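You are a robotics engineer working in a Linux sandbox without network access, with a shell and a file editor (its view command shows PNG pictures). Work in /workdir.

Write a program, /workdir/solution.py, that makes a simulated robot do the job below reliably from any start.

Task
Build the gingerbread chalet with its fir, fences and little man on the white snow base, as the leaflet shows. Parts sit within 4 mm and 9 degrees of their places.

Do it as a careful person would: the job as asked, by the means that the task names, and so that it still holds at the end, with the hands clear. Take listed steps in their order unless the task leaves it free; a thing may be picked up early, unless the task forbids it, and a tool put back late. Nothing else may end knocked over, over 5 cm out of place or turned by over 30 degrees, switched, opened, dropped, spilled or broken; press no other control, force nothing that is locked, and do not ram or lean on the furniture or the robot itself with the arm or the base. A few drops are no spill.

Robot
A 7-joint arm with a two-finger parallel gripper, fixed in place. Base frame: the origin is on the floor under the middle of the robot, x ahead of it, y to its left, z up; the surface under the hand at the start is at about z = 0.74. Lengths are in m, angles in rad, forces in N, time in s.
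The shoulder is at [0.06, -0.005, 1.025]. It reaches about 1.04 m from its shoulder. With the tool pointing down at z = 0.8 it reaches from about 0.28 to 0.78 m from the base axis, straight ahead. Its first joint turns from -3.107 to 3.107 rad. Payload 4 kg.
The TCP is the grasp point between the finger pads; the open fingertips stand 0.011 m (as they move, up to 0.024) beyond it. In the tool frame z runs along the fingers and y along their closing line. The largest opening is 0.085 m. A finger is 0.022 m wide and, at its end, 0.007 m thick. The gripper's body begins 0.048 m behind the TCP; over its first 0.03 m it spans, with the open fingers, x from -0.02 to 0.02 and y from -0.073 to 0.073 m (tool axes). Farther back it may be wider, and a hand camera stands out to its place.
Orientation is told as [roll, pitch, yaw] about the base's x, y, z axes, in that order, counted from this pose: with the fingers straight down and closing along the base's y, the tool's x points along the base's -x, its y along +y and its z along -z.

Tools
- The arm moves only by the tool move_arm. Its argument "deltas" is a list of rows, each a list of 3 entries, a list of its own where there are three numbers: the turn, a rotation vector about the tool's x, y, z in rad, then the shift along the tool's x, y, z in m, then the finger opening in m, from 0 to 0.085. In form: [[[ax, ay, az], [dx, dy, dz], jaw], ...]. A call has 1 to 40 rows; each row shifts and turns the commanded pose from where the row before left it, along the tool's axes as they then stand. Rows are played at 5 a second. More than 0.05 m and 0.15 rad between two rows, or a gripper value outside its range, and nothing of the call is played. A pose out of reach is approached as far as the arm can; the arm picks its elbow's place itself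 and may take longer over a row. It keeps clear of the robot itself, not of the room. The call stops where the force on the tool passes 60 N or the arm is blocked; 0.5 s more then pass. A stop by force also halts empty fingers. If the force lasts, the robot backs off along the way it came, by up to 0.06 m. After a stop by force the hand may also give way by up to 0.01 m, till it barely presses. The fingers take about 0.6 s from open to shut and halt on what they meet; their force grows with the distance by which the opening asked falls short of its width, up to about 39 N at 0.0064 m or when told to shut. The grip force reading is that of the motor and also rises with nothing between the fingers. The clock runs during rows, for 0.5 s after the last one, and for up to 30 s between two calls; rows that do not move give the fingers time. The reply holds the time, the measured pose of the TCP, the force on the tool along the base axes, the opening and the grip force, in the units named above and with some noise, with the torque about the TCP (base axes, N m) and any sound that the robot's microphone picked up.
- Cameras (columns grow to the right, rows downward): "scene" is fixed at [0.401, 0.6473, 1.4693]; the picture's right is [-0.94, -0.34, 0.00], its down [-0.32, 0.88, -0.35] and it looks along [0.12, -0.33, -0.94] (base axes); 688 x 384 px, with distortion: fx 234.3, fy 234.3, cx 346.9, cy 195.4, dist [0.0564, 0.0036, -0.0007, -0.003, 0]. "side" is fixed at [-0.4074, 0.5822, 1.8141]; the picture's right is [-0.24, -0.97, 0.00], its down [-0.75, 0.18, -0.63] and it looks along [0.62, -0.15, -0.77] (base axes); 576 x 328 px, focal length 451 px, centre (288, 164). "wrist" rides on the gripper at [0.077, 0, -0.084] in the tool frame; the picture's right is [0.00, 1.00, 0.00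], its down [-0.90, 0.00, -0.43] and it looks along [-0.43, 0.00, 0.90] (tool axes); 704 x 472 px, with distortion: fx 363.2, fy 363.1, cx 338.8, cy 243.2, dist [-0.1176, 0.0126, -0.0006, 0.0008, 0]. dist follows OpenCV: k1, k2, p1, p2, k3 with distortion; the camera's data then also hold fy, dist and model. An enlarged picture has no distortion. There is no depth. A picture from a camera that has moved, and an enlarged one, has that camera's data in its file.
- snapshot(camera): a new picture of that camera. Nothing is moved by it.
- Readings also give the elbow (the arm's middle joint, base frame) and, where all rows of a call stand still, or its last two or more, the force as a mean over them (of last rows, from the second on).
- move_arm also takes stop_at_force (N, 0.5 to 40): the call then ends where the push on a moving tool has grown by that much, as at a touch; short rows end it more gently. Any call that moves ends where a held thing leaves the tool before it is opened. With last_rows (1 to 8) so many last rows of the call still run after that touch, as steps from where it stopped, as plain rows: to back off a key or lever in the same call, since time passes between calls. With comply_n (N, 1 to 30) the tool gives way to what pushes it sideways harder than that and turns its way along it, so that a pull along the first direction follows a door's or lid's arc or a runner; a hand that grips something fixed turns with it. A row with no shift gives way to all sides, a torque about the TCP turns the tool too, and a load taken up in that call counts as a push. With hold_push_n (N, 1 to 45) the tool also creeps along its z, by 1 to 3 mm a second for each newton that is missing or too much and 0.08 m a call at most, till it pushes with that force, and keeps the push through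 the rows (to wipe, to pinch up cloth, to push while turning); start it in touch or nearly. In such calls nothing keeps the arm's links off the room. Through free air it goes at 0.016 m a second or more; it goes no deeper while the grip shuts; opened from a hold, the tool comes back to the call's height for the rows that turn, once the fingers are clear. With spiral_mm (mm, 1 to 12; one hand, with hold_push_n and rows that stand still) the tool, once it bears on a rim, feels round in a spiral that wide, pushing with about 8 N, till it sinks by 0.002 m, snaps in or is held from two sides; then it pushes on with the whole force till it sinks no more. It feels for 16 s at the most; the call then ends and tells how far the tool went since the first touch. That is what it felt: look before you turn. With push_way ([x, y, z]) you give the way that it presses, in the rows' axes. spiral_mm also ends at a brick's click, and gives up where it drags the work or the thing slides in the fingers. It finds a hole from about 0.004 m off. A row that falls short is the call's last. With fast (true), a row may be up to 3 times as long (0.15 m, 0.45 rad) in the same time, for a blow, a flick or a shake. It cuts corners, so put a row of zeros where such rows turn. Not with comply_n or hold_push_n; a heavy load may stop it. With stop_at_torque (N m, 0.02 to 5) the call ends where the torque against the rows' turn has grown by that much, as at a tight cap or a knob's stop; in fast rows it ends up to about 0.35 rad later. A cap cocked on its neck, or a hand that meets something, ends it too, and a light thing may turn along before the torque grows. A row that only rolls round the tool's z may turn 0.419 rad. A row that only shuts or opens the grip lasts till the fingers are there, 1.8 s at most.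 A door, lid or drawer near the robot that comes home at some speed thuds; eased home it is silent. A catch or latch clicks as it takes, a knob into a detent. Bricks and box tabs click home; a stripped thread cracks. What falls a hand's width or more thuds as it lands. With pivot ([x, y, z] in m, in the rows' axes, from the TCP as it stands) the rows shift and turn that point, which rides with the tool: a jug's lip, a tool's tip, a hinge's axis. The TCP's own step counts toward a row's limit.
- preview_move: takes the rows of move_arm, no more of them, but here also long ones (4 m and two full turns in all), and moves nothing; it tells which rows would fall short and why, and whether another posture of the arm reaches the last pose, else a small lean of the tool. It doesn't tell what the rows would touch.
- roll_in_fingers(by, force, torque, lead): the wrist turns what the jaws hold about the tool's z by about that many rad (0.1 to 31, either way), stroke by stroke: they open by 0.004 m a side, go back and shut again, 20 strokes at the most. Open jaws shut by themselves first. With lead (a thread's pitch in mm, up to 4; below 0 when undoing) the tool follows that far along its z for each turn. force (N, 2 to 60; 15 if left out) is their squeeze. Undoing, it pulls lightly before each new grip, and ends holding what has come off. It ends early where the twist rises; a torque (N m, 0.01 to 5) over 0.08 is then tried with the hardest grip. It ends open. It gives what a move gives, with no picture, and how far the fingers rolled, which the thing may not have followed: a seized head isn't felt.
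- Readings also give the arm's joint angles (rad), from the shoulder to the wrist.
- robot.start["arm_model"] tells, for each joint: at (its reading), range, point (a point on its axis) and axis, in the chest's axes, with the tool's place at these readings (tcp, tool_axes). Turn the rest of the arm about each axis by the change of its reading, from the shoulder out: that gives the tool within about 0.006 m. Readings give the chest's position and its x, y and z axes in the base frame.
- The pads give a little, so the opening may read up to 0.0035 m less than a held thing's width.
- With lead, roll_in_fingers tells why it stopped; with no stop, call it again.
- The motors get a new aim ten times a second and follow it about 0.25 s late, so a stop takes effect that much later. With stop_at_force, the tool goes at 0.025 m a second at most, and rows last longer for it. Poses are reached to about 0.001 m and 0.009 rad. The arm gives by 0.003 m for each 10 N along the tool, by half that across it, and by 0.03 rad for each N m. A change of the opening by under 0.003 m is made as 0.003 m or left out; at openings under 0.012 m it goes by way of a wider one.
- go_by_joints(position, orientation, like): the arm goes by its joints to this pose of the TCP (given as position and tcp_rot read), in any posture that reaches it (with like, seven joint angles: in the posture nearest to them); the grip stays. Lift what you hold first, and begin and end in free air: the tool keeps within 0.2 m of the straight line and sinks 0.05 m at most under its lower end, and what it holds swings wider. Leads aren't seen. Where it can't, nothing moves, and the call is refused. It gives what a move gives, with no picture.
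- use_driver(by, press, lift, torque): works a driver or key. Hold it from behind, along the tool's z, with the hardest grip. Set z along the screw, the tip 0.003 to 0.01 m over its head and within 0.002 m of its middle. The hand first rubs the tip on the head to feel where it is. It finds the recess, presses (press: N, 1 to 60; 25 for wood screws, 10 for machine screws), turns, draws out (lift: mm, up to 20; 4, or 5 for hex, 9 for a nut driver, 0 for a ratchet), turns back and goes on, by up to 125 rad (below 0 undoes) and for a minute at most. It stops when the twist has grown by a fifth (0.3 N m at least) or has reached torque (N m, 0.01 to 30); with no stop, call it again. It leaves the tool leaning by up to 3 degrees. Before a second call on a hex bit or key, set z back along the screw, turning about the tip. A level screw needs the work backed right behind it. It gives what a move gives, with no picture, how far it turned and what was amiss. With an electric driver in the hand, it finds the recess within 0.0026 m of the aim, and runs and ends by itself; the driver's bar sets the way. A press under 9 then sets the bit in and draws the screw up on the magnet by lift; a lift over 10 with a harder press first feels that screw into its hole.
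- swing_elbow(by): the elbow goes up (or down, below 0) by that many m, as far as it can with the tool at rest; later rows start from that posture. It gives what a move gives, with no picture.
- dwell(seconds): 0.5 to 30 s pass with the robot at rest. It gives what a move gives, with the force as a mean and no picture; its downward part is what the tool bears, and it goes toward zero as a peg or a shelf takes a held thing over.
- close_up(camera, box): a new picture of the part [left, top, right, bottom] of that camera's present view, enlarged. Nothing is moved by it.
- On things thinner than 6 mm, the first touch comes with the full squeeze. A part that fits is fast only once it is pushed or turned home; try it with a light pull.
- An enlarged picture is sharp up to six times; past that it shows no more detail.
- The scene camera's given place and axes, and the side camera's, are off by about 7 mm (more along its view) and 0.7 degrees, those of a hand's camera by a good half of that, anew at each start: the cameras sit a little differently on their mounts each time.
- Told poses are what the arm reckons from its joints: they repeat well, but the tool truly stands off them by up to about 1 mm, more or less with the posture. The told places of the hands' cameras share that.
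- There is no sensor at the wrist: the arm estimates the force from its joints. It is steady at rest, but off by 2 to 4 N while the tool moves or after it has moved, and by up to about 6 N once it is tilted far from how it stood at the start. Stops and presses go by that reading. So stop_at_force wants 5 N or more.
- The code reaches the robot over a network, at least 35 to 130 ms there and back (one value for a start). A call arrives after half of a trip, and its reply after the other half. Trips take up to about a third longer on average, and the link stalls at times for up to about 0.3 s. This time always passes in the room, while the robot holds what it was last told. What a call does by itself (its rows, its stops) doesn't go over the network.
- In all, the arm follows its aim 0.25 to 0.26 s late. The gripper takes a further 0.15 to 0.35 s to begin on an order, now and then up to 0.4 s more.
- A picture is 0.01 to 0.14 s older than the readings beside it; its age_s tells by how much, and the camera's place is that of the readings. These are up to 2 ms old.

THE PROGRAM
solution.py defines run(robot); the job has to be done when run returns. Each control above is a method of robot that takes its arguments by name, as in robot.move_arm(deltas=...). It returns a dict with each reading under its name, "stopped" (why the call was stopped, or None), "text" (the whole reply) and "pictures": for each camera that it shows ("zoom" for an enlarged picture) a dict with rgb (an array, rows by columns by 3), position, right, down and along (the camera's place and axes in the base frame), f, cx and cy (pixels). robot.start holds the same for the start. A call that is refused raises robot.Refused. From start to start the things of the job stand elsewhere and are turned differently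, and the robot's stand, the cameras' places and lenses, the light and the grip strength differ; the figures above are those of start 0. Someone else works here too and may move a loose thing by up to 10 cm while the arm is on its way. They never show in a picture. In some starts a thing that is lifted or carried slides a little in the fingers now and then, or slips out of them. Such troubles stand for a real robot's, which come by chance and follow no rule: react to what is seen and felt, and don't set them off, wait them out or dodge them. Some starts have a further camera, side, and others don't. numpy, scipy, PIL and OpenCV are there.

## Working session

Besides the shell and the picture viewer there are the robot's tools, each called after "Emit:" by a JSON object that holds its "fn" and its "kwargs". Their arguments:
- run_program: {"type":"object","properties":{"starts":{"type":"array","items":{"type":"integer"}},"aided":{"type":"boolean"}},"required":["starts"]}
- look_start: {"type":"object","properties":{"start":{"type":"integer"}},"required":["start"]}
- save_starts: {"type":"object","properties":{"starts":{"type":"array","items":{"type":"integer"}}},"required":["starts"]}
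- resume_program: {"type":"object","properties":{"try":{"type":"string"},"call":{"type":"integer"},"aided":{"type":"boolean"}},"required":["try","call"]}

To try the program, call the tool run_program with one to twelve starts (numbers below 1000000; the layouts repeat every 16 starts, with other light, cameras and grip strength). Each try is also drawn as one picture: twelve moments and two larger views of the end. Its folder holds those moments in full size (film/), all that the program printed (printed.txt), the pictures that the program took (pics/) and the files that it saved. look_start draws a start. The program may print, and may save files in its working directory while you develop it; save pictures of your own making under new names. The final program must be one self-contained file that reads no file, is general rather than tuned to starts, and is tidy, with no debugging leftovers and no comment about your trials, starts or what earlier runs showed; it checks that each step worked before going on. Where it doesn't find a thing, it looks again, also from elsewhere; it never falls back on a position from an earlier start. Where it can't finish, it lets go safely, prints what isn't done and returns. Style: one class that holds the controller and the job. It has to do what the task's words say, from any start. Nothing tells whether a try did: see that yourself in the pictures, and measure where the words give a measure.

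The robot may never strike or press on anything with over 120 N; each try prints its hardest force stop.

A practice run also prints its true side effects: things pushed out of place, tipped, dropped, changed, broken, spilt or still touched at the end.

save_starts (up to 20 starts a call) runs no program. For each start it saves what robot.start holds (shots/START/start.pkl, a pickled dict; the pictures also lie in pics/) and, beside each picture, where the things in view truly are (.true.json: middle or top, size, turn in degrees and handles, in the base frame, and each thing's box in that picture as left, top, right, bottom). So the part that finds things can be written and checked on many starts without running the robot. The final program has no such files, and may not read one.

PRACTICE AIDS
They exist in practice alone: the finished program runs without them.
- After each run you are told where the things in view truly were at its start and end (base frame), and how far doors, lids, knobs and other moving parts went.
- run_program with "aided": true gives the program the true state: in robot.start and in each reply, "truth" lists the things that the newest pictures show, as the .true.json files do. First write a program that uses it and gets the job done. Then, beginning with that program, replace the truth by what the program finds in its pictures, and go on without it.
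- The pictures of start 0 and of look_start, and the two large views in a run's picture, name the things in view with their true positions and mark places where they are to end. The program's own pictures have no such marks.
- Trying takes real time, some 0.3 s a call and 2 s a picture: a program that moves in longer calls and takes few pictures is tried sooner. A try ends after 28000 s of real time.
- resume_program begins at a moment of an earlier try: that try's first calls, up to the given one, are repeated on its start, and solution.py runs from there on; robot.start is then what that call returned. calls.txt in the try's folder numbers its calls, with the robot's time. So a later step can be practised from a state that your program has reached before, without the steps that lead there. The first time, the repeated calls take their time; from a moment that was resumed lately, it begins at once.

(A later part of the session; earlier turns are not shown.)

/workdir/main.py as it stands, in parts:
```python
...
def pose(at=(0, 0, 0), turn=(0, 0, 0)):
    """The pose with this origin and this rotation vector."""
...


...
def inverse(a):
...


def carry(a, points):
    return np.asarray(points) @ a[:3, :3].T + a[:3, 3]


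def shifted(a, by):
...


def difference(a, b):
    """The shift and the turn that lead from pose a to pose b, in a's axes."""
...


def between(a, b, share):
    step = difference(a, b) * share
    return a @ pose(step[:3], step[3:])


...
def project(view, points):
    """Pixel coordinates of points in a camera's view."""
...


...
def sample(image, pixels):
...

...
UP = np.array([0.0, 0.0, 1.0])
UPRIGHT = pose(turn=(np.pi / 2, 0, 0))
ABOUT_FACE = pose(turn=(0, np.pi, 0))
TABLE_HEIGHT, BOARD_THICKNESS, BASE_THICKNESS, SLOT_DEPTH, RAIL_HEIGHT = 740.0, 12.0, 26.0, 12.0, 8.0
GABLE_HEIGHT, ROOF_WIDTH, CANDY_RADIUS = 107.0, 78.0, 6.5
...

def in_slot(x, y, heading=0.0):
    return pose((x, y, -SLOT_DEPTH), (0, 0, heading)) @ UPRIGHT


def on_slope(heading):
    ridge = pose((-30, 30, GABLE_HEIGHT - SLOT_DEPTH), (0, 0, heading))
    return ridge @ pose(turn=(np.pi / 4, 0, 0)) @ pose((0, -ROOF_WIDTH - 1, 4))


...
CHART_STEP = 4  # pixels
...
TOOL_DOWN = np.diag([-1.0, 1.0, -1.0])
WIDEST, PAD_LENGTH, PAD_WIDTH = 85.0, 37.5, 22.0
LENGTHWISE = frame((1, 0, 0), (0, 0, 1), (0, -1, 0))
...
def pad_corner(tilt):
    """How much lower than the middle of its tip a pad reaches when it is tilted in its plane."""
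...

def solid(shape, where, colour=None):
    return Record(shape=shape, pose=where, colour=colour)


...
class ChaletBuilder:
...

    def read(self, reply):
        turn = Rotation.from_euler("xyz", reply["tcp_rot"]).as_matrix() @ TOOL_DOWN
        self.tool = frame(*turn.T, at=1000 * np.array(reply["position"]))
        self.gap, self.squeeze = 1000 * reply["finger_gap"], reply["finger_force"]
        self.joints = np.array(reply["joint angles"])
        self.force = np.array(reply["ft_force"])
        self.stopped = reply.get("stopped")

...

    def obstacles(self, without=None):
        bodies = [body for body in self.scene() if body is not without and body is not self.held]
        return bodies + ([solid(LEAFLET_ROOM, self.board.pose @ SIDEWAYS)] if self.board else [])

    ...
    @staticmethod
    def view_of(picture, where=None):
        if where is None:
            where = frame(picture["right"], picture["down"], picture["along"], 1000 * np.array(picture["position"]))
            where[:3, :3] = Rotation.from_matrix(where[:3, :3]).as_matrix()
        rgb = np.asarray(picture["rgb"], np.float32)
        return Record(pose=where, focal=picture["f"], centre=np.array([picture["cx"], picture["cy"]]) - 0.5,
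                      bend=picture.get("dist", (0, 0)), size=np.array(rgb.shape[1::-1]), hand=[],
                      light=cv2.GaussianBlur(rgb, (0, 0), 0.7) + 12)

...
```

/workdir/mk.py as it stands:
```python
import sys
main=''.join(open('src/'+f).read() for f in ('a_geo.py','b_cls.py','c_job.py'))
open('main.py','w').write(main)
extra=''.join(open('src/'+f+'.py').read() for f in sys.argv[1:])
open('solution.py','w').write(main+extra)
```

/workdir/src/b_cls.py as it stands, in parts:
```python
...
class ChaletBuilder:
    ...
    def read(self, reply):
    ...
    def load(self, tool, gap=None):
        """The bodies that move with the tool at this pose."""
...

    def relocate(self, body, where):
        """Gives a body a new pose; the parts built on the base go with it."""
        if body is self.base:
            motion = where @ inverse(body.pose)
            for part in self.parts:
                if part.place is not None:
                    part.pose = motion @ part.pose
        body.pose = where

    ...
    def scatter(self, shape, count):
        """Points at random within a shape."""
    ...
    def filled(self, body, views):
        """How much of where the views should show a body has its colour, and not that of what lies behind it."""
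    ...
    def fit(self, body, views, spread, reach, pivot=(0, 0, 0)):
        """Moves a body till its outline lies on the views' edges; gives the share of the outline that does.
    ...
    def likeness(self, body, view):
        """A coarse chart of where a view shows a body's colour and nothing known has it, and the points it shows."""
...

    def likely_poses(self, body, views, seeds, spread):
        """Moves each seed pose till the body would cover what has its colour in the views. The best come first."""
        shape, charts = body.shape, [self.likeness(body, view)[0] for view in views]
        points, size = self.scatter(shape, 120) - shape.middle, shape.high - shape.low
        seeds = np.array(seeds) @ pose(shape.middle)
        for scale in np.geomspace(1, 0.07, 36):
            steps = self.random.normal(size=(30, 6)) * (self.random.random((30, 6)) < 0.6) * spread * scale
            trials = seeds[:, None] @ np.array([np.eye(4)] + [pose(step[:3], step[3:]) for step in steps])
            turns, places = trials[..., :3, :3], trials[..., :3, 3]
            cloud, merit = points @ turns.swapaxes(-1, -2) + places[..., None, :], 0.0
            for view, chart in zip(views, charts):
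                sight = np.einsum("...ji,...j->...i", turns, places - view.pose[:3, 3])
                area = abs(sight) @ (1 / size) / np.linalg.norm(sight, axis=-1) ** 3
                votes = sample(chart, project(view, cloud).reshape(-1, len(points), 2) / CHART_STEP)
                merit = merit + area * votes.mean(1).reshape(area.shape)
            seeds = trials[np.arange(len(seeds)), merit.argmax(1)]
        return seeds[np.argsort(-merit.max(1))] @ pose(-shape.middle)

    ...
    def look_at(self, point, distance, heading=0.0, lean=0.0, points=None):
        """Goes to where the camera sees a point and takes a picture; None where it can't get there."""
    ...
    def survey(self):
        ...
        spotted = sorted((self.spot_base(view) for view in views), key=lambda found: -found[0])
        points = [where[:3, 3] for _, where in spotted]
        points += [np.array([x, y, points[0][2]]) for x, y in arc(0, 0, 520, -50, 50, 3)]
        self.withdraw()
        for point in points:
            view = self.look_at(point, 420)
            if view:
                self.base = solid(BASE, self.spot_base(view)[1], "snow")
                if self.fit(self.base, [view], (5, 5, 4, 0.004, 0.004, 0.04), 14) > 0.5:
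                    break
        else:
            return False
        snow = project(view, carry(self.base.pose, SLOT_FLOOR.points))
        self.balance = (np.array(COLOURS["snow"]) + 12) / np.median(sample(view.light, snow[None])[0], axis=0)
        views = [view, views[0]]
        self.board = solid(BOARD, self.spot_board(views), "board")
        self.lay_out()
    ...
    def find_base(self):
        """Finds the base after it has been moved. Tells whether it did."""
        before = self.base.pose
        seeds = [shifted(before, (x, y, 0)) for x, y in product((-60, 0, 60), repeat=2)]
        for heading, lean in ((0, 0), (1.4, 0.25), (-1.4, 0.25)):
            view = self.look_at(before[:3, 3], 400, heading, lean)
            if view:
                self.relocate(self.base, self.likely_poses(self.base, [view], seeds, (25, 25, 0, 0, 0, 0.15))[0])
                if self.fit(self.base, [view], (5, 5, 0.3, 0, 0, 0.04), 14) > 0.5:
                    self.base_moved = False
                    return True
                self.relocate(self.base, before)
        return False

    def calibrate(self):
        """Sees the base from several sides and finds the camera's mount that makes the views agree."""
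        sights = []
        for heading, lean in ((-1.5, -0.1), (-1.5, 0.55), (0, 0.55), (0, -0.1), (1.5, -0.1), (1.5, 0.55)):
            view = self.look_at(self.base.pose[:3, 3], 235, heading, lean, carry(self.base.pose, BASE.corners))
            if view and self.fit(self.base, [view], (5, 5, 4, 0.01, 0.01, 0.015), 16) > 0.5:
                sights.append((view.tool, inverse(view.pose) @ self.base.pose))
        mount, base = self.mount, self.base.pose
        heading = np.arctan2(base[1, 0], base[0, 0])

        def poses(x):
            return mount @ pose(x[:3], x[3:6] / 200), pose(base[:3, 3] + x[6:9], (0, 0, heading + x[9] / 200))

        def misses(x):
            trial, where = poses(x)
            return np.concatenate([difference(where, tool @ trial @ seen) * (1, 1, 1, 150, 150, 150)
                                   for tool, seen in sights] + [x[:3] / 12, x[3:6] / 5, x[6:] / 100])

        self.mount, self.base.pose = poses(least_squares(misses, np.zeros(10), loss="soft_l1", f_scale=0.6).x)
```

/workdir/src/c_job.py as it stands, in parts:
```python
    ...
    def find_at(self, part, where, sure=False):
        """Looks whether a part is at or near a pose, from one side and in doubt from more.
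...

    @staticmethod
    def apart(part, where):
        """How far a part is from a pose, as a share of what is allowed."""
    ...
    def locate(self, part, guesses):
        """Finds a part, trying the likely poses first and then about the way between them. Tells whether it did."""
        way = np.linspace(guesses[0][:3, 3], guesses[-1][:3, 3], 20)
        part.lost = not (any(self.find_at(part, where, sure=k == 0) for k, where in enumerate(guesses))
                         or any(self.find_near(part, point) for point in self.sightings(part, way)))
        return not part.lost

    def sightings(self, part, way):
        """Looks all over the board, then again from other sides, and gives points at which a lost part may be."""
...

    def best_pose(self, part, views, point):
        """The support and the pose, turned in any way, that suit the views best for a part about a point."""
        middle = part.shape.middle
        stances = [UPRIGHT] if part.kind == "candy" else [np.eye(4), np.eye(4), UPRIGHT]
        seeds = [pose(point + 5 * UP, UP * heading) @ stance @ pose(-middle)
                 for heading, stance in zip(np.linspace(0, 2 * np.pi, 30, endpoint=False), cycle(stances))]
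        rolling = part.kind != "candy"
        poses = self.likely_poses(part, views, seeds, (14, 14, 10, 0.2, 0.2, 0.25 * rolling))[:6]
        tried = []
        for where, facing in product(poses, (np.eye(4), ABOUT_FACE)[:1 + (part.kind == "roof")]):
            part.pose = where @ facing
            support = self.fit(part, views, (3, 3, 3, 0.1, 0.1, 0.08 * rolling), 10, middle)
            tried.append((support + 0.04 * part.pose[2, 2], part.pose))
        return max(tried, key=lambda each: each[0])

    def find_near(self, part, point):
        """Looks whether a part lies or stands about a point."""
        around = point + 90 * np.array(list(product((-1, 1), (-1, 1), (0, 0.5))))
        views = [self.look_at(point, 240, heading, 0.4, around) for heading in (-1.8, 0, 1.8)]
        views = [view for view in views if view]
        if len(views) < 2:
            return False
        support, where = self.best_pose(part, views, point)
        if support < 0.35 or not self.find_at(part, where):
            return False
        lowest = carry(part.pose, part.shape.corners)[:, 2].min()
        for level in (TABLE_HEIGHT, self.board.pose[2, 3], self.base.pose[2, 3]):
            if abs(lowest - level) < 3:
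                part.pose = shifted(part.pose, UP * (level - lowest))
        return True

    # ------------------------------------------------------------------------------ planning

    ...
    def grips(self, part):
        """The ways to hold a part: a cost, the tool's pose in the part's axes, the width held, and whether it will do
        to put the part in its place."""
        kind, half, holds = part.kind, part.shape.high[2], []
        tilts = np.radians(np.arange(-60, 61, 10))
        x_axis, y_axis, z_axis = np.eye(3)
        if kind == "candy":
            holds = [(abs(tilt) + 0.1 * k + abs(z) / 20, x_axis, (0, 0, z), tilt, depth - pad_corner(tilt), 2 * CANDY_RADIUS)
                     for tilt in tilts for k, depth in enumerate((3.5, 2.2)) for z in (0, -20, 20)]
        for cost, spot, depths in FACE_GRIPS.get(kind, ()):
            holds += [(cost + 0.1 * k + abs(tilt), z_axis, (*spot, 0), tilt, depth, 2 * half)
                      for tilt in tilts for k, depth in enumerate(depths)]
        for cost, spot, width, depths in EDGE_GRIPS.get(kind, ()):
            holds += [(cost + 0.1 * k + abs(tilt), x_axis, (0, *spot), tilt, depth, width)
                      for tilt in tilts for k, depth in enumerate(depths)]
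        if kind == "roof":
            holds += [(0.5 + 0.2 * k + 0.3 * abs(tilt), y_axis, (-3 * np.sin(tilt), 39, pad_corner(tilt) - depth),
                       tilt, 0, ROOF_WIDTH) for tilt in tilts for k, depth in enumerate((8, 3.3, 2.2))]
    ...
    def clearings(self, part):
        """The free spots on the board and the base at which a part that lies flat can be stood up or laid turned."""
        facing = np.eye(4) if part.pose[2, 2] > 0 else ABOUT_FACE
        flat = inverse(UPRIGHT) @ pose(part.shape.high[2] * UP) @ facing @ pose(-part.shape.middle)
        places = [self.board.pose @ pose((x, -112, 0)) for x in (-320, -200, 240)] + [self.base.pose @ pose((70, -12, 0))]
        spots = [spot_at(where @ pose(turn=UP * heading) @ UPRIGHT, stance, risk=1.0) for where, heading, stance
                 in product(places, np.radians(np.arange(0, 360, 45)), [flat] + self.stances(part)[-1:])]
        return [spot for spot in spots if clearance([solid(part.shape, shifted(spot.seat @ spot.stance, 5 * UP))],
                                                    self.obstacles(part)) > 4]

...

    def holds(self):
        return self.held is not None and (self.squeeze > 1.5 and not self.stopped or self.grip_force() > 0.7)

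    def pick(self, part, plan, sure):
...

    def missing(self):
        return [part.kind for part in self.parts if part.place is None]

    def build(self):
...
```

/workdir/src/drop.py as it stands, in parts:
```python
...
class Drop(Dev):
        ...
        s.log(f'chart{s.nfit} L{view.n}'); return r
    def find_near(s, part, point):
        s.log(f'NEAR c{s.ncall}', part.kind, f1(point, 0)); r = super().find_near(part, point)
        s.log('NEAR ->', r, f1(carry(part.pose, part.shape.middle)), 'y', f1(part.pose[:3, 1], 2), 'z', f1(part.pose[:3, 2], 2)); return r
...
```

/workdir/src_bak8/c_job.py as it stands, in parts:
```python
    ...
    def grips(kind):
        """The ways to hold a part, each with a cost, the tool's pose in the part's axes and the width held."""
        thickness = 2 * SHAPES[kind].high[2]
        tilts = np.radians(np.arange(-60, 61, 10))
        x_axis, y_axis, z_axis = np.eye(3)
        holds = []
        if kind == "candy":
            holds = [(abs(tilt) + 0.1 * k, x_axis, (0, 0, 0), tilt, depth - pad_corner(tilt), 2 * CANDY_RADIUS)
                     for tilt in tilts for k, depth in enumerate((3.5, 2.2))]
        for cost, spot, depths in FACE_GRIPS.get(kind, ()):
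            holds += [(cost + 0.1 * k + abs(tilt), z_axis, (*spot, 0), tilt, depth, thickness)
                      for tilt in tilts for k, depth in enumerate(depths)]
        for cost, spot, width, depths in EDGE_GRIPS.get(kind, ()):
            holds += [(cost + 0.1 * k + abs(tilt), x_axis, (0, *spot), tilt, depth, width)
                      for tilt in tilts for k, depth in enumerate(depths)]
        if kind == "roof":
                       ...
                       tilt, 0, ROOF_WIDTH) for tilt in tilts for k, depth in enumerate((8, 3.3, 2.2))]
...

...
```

View /workdir/v/a.jpg

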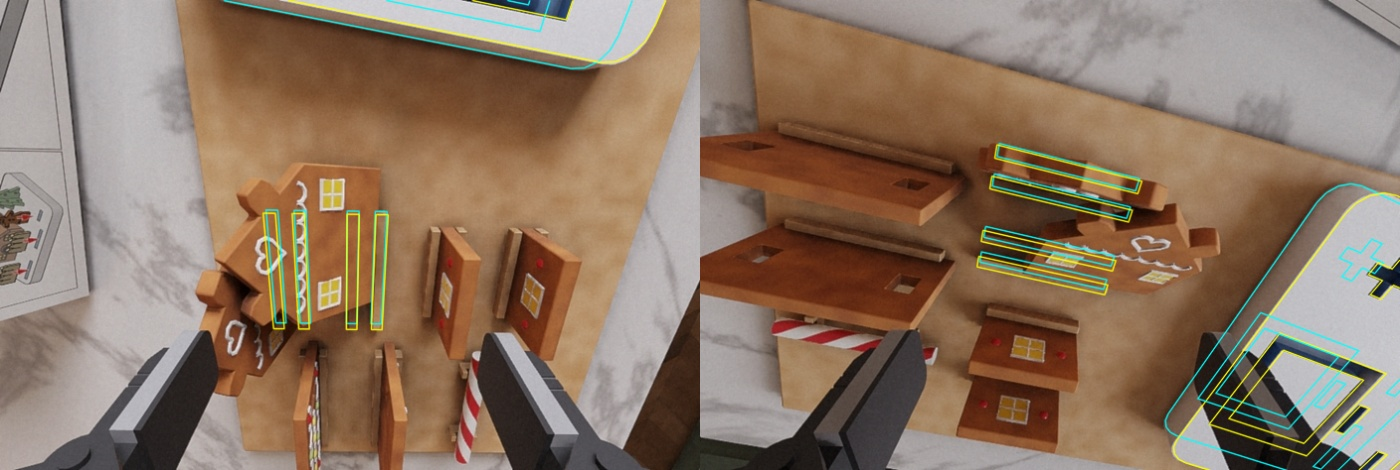

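```bash
cd /workdir && python3 - <<'E'
p='src/b_cls.py'; s=open(p).read()
old=s[s.index("    def likely_poses"):s.index("    @staticmethod\n    def from_above")]
new='''    def likely_poses(self, body, views, seeds, spread, floor):
        """Moves each seed pose over a floor till the body would cover what has its colour in the views.

        The best poses come first.
        """
        shape, charts = body.shape, [self.likeness(body, view)[0] for view in views]
        points, size = self.scatter(shape, 120) - shape.middle, shape.high - shape.low
        seeds = np.array(seeds) @ pose(shape.middle)
        for scale in np.geomspace(1, 0.07, 36):
            steps = self.random.normal(size=(30, 6)) * (self.random.random((30, 6)) < 0.6) * spread * scale
            trials = seeds[:, None] @ np.array([np.eye(4)] + [pose(step[:3], step[3:]) for step in steps])
            turns, places = trials[..., :3, :3], trials[..., :3, 3]
            lying = floor - (turns[..., 2, :] @ (shape.corners - shape.middle).T).min(-1)
            places[..., 2] = np.clip(places[..., 2], lying, lying + RAIL_HEIGHT)
            cloud, merit = points @ turns.swapaxes(-1, -2) + places[..., None, :], 0.0
            for view, chart in zip(views, charts):
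                sight = np.einsum("...ji,...j->...i", turns, places - view.pose[:3, 3])
                area = abs(sight) @ (1 / size) / np.linalg.norm(sight, axis=-1) ** 3
                votes = sample(chart, project(view, cloud).reshape(-1, len(points), 2) / CHART_STEP)
                merit = merit + area * votes.mean(1).reshape(area.shape)
            seeds = trials[np.arange(len(seeds)), merit.argmax(1)]
        return seeds[np.argsort(-merit.max(1))] @ pose(-shape.middle)

'''
s=s.replace(old,new)
s=s.replace('''                self.relocate(self.base, self.likely_poses(self.base, [view], seeds, (25, 25, 0, 0, 0, 0.15))[0])
''','''                poses = self.likely_poses(self.base, [view], seeds, (25, 25, 0, 0, 0, 0.15), self.board.pose[2, 3])
                self.relocate(self.base, poses[0])
''')
s=s.replace("(5, 5, 4, 0.004, 0.004, 0.04), 14) > 0.5","(5, 5, 9, 0.004, 0.004, 0.04), 14) > 0.5")
open(p,'w').write(s)

p='src/c_job.py'; s=open(p).read()
old=s[s.index("    def best_pose(self"):s.index("    def find_near(self")]
new='''    def best_pose(self, part, views, point):
        """The support and the pose, turned in any way, that suit the views best for a part about a point."""
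        middle, rolling, tried, poses = part.shape.middle, part.kind != "candy", [], []
        stances = [np.eye(4), UPRIGHT] + [pose(turn=(lean, 0, 0)) @ pose(turn=UP * tilt)
                                          for lean in (0.8, 1.5) for tilt in (0, 1.5, -1.5)]
        seeds = [pose(point + self.random.normal(size=3) * 12, UP * heading) @ stance @ pose(-middle)
                 for heading in np.radians(np.arange(0, 360, 30)) for stance in (stances if rolling else [UPRIGHT])]
        floors = [level for level in self.levels() if level < point[2] + 3]
        for where in self.likely_poses(part, views, seeds, (14, 14, 10, 0.2, 0.2, 0.25 * rolling), floors[-1]):
            corners = carry(where, part.shape.corners)
            if all(abs(corners - carry(other, part.shape.corners)).max() > 6 for other in poses):
                poses.append(where)
        for where, facing in product(poses[:14], (np.eye(4), ABOUT_FACE)[:1 + (part.kind == "roof")]):
            part.pose = where @ facing
            support = self.fit(part, views, (3, 3, 3, 0.1, 0.1, 0.08 * rolling), 10, middle)
            tried.append((support * self.filled(part, views) ** 0.5 + 0.04 * part.pose[2, 2], part.pose))
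        return max(tried, key=lambda each: each[0])

    def levels(self):
        """The heights of the table, the board and the base."""
        return TABLE_HEIGHT, self.board.pose[2, 3], self.base.pose[2, 3]

'''
s=s.replace(old,new)
s=s.replace("for level in (TABLE_HEIGHT, self.board.pose[2, 3], self.base.pose[2, 3]):","for level in self.levels():")
open(p,'w').write(s)
E
export OMP_NUM_THREADS=1; python3 mk.py; time python3 t33.py; cat > t35.py <<'E'
from off import *
import glob
for r in sorted(glob.glob('runs/029_*')+glob.glob('runs/03*')):
    c,b,views,d=load(r[5:],1); p=b.pose; o=[]
    for z in (4,9,9,9):
        b.pose=p; s=c.fit(b,views,(5,5,z,0.004,0.004,0.04),14); o.append(f'{s:.2f}/{difference(p,b.pose)[2]:.0f}')
    print(r[5:],*o,end=' | ')
E
python3 t35.py
```

```text
17:15 gable tilt 90 off 55 -> 0.42 err 9.5 -- tilt 90 5s
17:24 gable tilt 90 off 14 -> 0.58 err 0.4 OK tilt 91 5s
17:36 gable tilt 90 off 37 -> 0.67 err 0.8 OK tilt 90 5s
17:166 roof tilt 40 off 23 -> 0.74 err 1.1 OK tilt 94 11s
17:547 lower_fir tilt 41 off 9 -> 0.84 err 1.4 OK tilt 41 5s
17:579 upper_fir tilt 0 off 18 -> 0.91 err 1.3 OK tilt 0 5s
17:655 fence tilt 0 off 26 -> 0.94 err 1.9 OK tilt 0 5s
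17:906 man tilt 86 off 6 -> 0.58 err 1.3 OK tilt 84 5s
24:19 gable tilt 45 off 35 -> 0.42 err 6.3 -- tilt 38 5s
24:28 gable tilt 45 off 38 -> 0.13 err 49.2 -- tilt 22 5s
24:58 gable tilt 45 off 23 -> 0.49 err 4.4 -- tilt 40 5s
24:97 gable tilt 45 off 40 -> 0.12 err 45.9 -- tilt 91 5s
24:158 wall tilt 90 off 18 -> 0.75 err 2.9 OK tilt 87 5s
24:193 door tilt 90 off 7 -> 0.72 err 1.1 OK tilt 90 5s
24:338 upper_fir tilt 91 off 4 -> 0.64 err 0.7 OK tilt 90 6s
24:358 fence tilt 0 off 10 -> 0.90 err 1.9 OK tilt 0 5s
24:391 fence tilt 110 off 6 -> 0.97 err 1.6 OK tilt 108 5s
24:453 man tilt 88 off 8 -> 0.56 err 3.7 OK tilt 85 5s
29:16 gable tilt 26 off 17 -> 0.32 err 11.0 -- tilt 36 6s
29:25 gable tilt 26 off 38 -> 0.44 err 0.4 OK tilt 27 5s
29:55 gable tilt 26 off 32 -> 0.31 err 5.1 -- tilt 20 6s
29:138 wall tilt 0 off 28 -> 0.56 err 68.4 -- tilt 93 5s
29:152 wall tilt 0 off 46 -> 0.62 err 71.8 -- tilt 88 5s
29:178 wall tilt 0 off 46 -> 0.58 err 68.5 -- tilt 96 5s
29:228 wall tilt 0 off 28 -> 0.46 err 65.2 -- tilt 94 5s
29:238 wall tilt 0 off 47 -> 0.60 err 65.5 -- tilt 91 5s
29:414 lower_fir tilt 0 off 15 -> 0.91 err 0.9 OK tilt 0 5s
29:444 upper_fir tilt 101 off 23 -> 0.68 err 0.8 OK tilt 101 6s
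29:470 fence tilt 0 off 56 -> 0.90 err 1.6 OK tilt 0 5s
29:513 fence tilt 12 off 17 -> 0.98 err 1.3 OK tilt 11 5s
29:546 man tilt 0 off 47 -> 0.30 err 20.2 -- tilt 22 5s
18 31
029_start10 0.99/-2 0.99/-3 0.99/-3 0.99/-3 | 029_start11 0.98/4 0.98/5 0.98/5 0.98/5 | 029_start12 0.44/1 0.99/14 0.99/14 0.99/14 | 029_start13 1.00/1 1.00/2 1.00/2 1.00/2 | 029_start14 0.99/3 0.99/4 0.99/4 0.99/4 | 029_start15 0.99/-3 0.99/-2 0.99/-2 0.99/-2 | 030_start16 0.99/1 0.99/2 0.99/2 0.99/2 | 030_start17 0.99/2 0.98/2 0.98/2 0.98/2 | 030_start18 1.00/1 0.99/1 0.99/1 0.99/1 | 030_start19 1.00/6 1.00/7 1.00/7 1.00/7 | 030_start20 1.00/4 0.99/4 0.99/4 0.99/4 | 030_start21 1.00/5 1.00/6 1.00/6 1.00/6 | 030_start22 0.98/1 0.98/1 0.98/1 0.98/1 | 030_start23 0.98/3 0.98/4 0.98/4 0.98/4 | 031_start7 1.00/5 1.00/6 1.00/6 1.00/6 | 032_start4 0.46/0 1.00/13 1.00/13 1.00/13 | 032_start9 1.00/5 0.99/6 0.99/6 0.99/6 | 
real	1m25.979s
user	2m44.818s
sys	0m3.226s
```

```bash
cd /workdir && python3 - <<'E'
p='src/b_cls.py'; s=open(p).read()
s=s.replace('''    def likely_poses(self, body, views, seeds, spread, floor):
        """Moves each seed pose over a floor till the body would cover what has its colour in the views.

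        The best poses come first.
        """
''','''    def likely_poses(self, body, views, seeds, spread):
        """Moves each seed pose till the body would cover what has its colour in the views. The best come first."""
''')
s=s.replace('''            turns, places = trials[..., :3, :3], trials[..., :3, 3]
            lying = floor - (turns[..., 2, :] @ (shape.corners - shape.middle).T).min(-1)
            places[..., 2] = np.clip(places[..., 2], lying, lying + RAIL_HEIGHT)
''','''            turns, places = trials[..., :3, :3], trials[..., :3, 3]
            height = self.over_ground(body, trials @ pose(-shape.middle))
            places[..., 2] += np.clip(height, 0, RAIL_HEIGHT) - height
''')
s=s.replace('''                poses = self.likely_poses(self.base, [view], seeds, (25, 25, 0, 0, 0, 0.15), self.board.pose[2, 3])
                self.relocate(self.base, poses[0])
''','''                self.relocate(self.base, self.likely_poses(self.base, [view], seeds, (25, 25, 0, 0, 0, 0.15))[0])
''')
s=s.replace('''    def relocate(self, body, where):''','''    def over_ground(self, body, poses):
        """How high a body would hover over the table, the board or the base at each of these poses."""
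        corners = body.shape.corners @ poses[..., :3, :3].swapaxes(-1, -2) + poses[..., None, :3, 3]
        ground = np.full(corners.shape[:-1], TABLE_HEIGHT)
        for slab in (self.board, self.base):
            if slab is not body:
                over = (abs(carry(inverse(slab.pose), corners)) < slab.shape.high)[..., :2].all(-1)
                ground[over] = slab.pose[2, 3]
        return (corners[..., 2] - ground).min(-1)

    def relocate(self, body, where):''')
s=s.replace("(5, 5, 4, 0.01, 0.01, 0.015), 16)","(7, 7, 5, 0.01, 0.01, 0.015), 16)")
open(p,'w').write(s)

p='src/c_job.py'; s=open(p).read()
s=s.replace('''        floors = [level for level in self.levels() if level < point[2] + 3]
''','').replace("0.25 * rolling), floors[-1]):","0.25 * rolling)):")
s=s.replace('''    def levels(self):
        """The heights of the table, the board and the base."""
        return TABLE_HEIGHT, self.board.pose[2, 3], self.base.pose[2, 3]

''','')
old=s[s.index("    def find_near(self"):s.index("    # ------------------------------------------------------------------------------ planning")]
new='''    def find_near(self, part, point, facing):
        """Looks whether a part lies or stands about a point. Of two faces that look alike, it keeps this one ahead."""
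        around = point + 90 * np.array(list(product((-1, 1), (-1, 1), (0, 0.5))))
        views = [self.look_at(point, 240, heading, 0.4, around) for heading in (-1.8, 0, 1.8)]
        views = [view for view in views if view]
        support, where = self.best_pose(part, views, point) if views else (0.0, None)
        if support < 0.3 or not self.find_at(part, where, sure=support > 0.5):
            return False
        if part.kind != "roof" and part.pose[:3, 2] @ facing < 0:
            part.pose = part.pose @ ABOUT_FACE
        height = self.over_ground(part, part.pose)
        part.pose = shifted(part.pose, -UP * height * (abs(height) < 3))
        return True

'''
s=s.replace(old,new)
s=s.replace("or any(self.find_near(part, point) for point in self.sightings(part, way)))","or any(self.find_near(part, point, guesses[0][:3, 2]) for point in self.sightings(part, way)))")
open(p,'w').write(s)
p='src/drop.py'; s=open(p).read()
s=s.replace("def find_near(s, part, point):","def find_near(s, part, point, facing):").replace("super().find_near(part, point)","super().find_near(part, point, facing)")
open(p,'w').write(s)
E
export OMP_NUM_THREADS=1; python3 mk.py; time python3 t33.py x; cat > t36.py <<'E'
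from off import *
import glob,re
for r in sorted(glob.glob('runs/029_*')+glob.glob('runs/03*')):
    o=[]
    for l in open(r+'/log.txt'):
        if 'mount' in l: break
        m=re.search(r'fit(\d+) L\S+ base ([\d.]+)',l)
        if m:
            c,b,views,d=load(r[5:],int(m[1]))
            if d['reach']!=16: continue
            p=b.pose; c.fit(b,views,(5,5,4,0.01,0.01,0.015),16); q=b.pose; b.pose=p; s=c.fit(b,views,(7,7,5,0.01,0.01,0.015),16)
            o.append((float(m[2]),s,np.linalg.norm(difference(q,b.pose)[:3]),np.linalg.norm(difference(p,b.pose)[:3])))
    o=np.array(o); print(r[5:],len(o),f'{o[:,0].min():.2f} {o[:,1].min():.2f} {o[:,2].max():.2f} {o[:,3].max():.0f}',end=' | ')
E
python3 t36.py
```

```text
17:15 gable tilt 90 off 55 -> 0.51 err 10.2 -- tilt 90 5s
24:19 gable tilt 45 off 35 -> 0.42 err 6.3 -- tilt 38 6s
24:28 gable tilt 45 off 38 -> 0.11 err 46.4 -- tilt 14 6s
24:58 gable tilt 45 off 23 -> 0.49 err 4.4 -- tilt 40 5s
24:97 gable tilt 45 off 40 -> 0.12 err 45.9 -- tilt 91 6s
29:25 gable tilt 26 off 38 -> 0.36 err 22.2 -- tilt 69 6s
29:55 gable tilt 26 off 32 -> 0.29 err 5.4 -- tilt 20 6s
29:138 wall tilt 0 off 28 -> 0.55 err 68.3 -- tilt 93 5s
29:152 wall tilt 0 off 46 -> 0.62 err 71.8 -- tilt 88 5s
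29:178 wall tilt 0 off 46 -> 0.58 err 68.5 -- tilt 96 5s
29:228 wall tilt 0 off 28 -> 0.46 err 65.2 -- tilt 94 5s
29:238 wall tilt 0 off 47 -> 0.47 err 65.3 -- tilt 93 5s
19 31
029_start10 6 0.91 0.91 0.01 6 | 029_start11 6 0.86 0.86 0.01 2 | 029_start12 6 0.87 0.87 0.01 8 | 029_start13 6 0.90 0.89 0.01 9 | 029_start14 6 0.88 0.88 0.01 11 | 029_start15 6 0.91 0.91 0.01 11 | 030_start16 6 0.89 0.89 0.00 3 | 030_start17 6 0.89 0.89 0.00 6 | 030_start18 6 0.77 0.77 0.01 7 | 030_start19 6 0.92 0.92 0.00 4 | 030_start20 6 0.84 0.84 0.01 5 | 030_start21 6 0.94 0.94 0.01 5 | 030_start22 6 0.90 0.90 0.01 6 | 030_start23 6 0.94 0.94 0.01 9 | 031_start7 6 0.96 0.96 0.00 7 | 032_start4 6 0.85 0.85 0.00 6 | 032_start9 6 0.93 0.93 0.00 6 | 
real	1m31.670s
user	2m53.290s
sys	0m5.059s
```

```bash
cd /workdir && python3 mk.py && awk 'length>120{print FILENAME":"NR": "length}' src/[abc]_*.py; python3 - <<'E'
import ast,re
src=open('main.py').read(); t=ast.parse(src)
for n in ast.walk(t):
    if isinstance(n,ast.FunctionDef):
        uses=len(re.findall(r'\b'+n.name+r'\b',src))
        if not ast.get_docstring(n) or uses<2: print(n.name,n.end_lineno-n.lineno,'nodoc' if not ast.get_docstring(n) else '','UNUSED' if uses<2 else '',end='; ')
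for n in t.body:
    if isinstance(n,ast.Assign):
        for x in ast.walk(n.targets[0]):
            if isinstance(x,ast.Name) and len(re.findall(r'\b'+x.id+r'\b',src))<2: print('UNUSED',x.id)
E
python3 -m pyflakes main.py 2>&1 | head; wc main.py
```

```text
src/c_job.py:1098: 125
src/c_job.py:1147: 122
inverse 1 nodoc ; carry 1 nodoc ; shifted 1 nodoc ; between 2 nodoc ; unit 1 nodoc ; dot 1 nodoc ; rectangle 1 nodoc ; arc 2 nodoc ; in_picture 1 nodoc ; sample 1 nodoc ; in_slot 1 nodoc ; on_slope 2 nodoc ; solid 1 nodoc ; run 1 nodoc UNUSED; __init__ 14 nodoc UNUSED; read 6 nodoc ; set_jaw 1 nodoc ; obstacles 2 nodoc ; view_of 7 nodoc ; lies_flat 1 nodoc ; holds 1 nodoc ; missing 1 nodoc ; poses 1 nodoc ; misses 3 nodoc ; leg 5 nodoc ; cost 8 nodoc ; dipped 3 nodoc ; UNUSED PAD_WIDTH
python3.13: No module named pyflakes
 1485 10560 84508 main.py
```

```bash
cd /workdir && python3 - <<'E'
p='src/c_job.py'; s=open(p).read()
s=s.replace('''            holds = [(abs(tilt) + 0.1 * k + abs(z) / 20, x_axis, (0, 0, z), tilt, depth - pad_corner(tilt), 2 * CANDY_RADIUS)
                     for tilt in tilts for k, depth in enumerate((3.5, 2.2)) for z in (0, -20, 20)]
''','''            holds = [(abs(tilt) + 0.1 * k + abs(z) / 20, x_axis, (0, 0, z), tilt, depth - pad_corner(tilt),
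                      2 * CANDY_RADIUS) for tilt in tilts for k, depth in enumerate((3.5, 2.2)) for z in (0, -20, 20)]
''')
s=s.replace('''        places = [self.board.pose @ pose((x, -112, 0)) for x in (-320, -200, 240)] + [self.base.pose @ pose((70, -12, 0))]
''','''        places = [self.board.pose @ pose((x, -112, 0)) for x in (-320, -200, 240)]
        places.append(self.base.pose @ pose((70, -12, 0)))
''')
s=s.replace('''    def holds(self):
''','''    def holds(self):
        """Whether the fingers still press on the part that they took."""
''')
s=s.replace('''    def missing(self):
''','''    def missing(self):
        """The kinds of the parts that are not in their places."""
''')
s=s.replace('''        """The ways to hold a part: a cost, the tool's pose in the part's axes, the width held, and whether it will do
        to put the part in its place."""
''','''        """The ways to hold a part, each with a cost, the tool's pose in the part's axes and the width held.

        Only an exact grip will do to put the part in its place.
        """
''')
open(p,'w').write(s)
p='src/a_geo.py'; s=open(p).read()
s=s.replace("WIDEST, PAD_LENGTH, PAD_WIDTH = 85.0, 37.5, 22.0","WIDEST, PAD_LENGTH = 85.0, 37.5")
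s=s.replace('''def carry(a, points):
''','''def carry(a, points):
    """Points given in a pose's own axes, in the axes that the pose is given in."""
''')
s=s.replace('''def between(a, b, share):
''','''def between(a, b, share):
    """The pose that lies this share of the way from a to b."""
''')
s=s.replace('''def solid(shape, where, colour=None):
''','''def solid(shape, where, colour=None):
    """A body: a prism at a pose."""
''')
s=s.replace('''def in_slot(x, y, heading=0.0):
''','''def in_slot(x, y, heading=0.0):
    """The place of a part that stands in one of the base's slots."""
''')
s=s.replace('''def on_slope(heading):
''','''def on_slope(heading):
    """The place of a roof that hangs on the gables' pegs."""
''')
open(p,'w').write(s)
p='src/b_cls.py'; s=open(p).read()
s=s.replace('''    def read(self, reply):
''','''    def read(self, reply):
        """Takes over the readings of a reply."""
''')
s=s.replace('''    def obstacles(self, without=None):
''','''    def obstacles(self, without=None):
        """All that the hand and its load must keep clear of."""
''')
s=s.replace('''    def view_of(picture, where=None):
''','''    def view_of(picture, where=None):
        """A picture with its camera's data, at the told pose or at the one given."""
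''')
open(p,'w').write(s)
E
python3 mk.py dev && python3 -c "import solution" && awk 'length>120' main.py | wc -l && OMP_NUM_THREADS=1 python3 tplan.py 5 && rm -rf src_bak9 && cp -r src src_bak9 && df -h /workdir | tail -1 && du -sh runs
```

```text
0
5 ga0 ga0 wa0 wa0 doE20 roC10 roC0[-320   20    0]>roC40[-359   80   58]>rW40u1.5 caE0 lo0 up0 feE0 feE0 ma0 33
/dev/vda        252G  6.1G   76G   8% /
4.7G	runs
```

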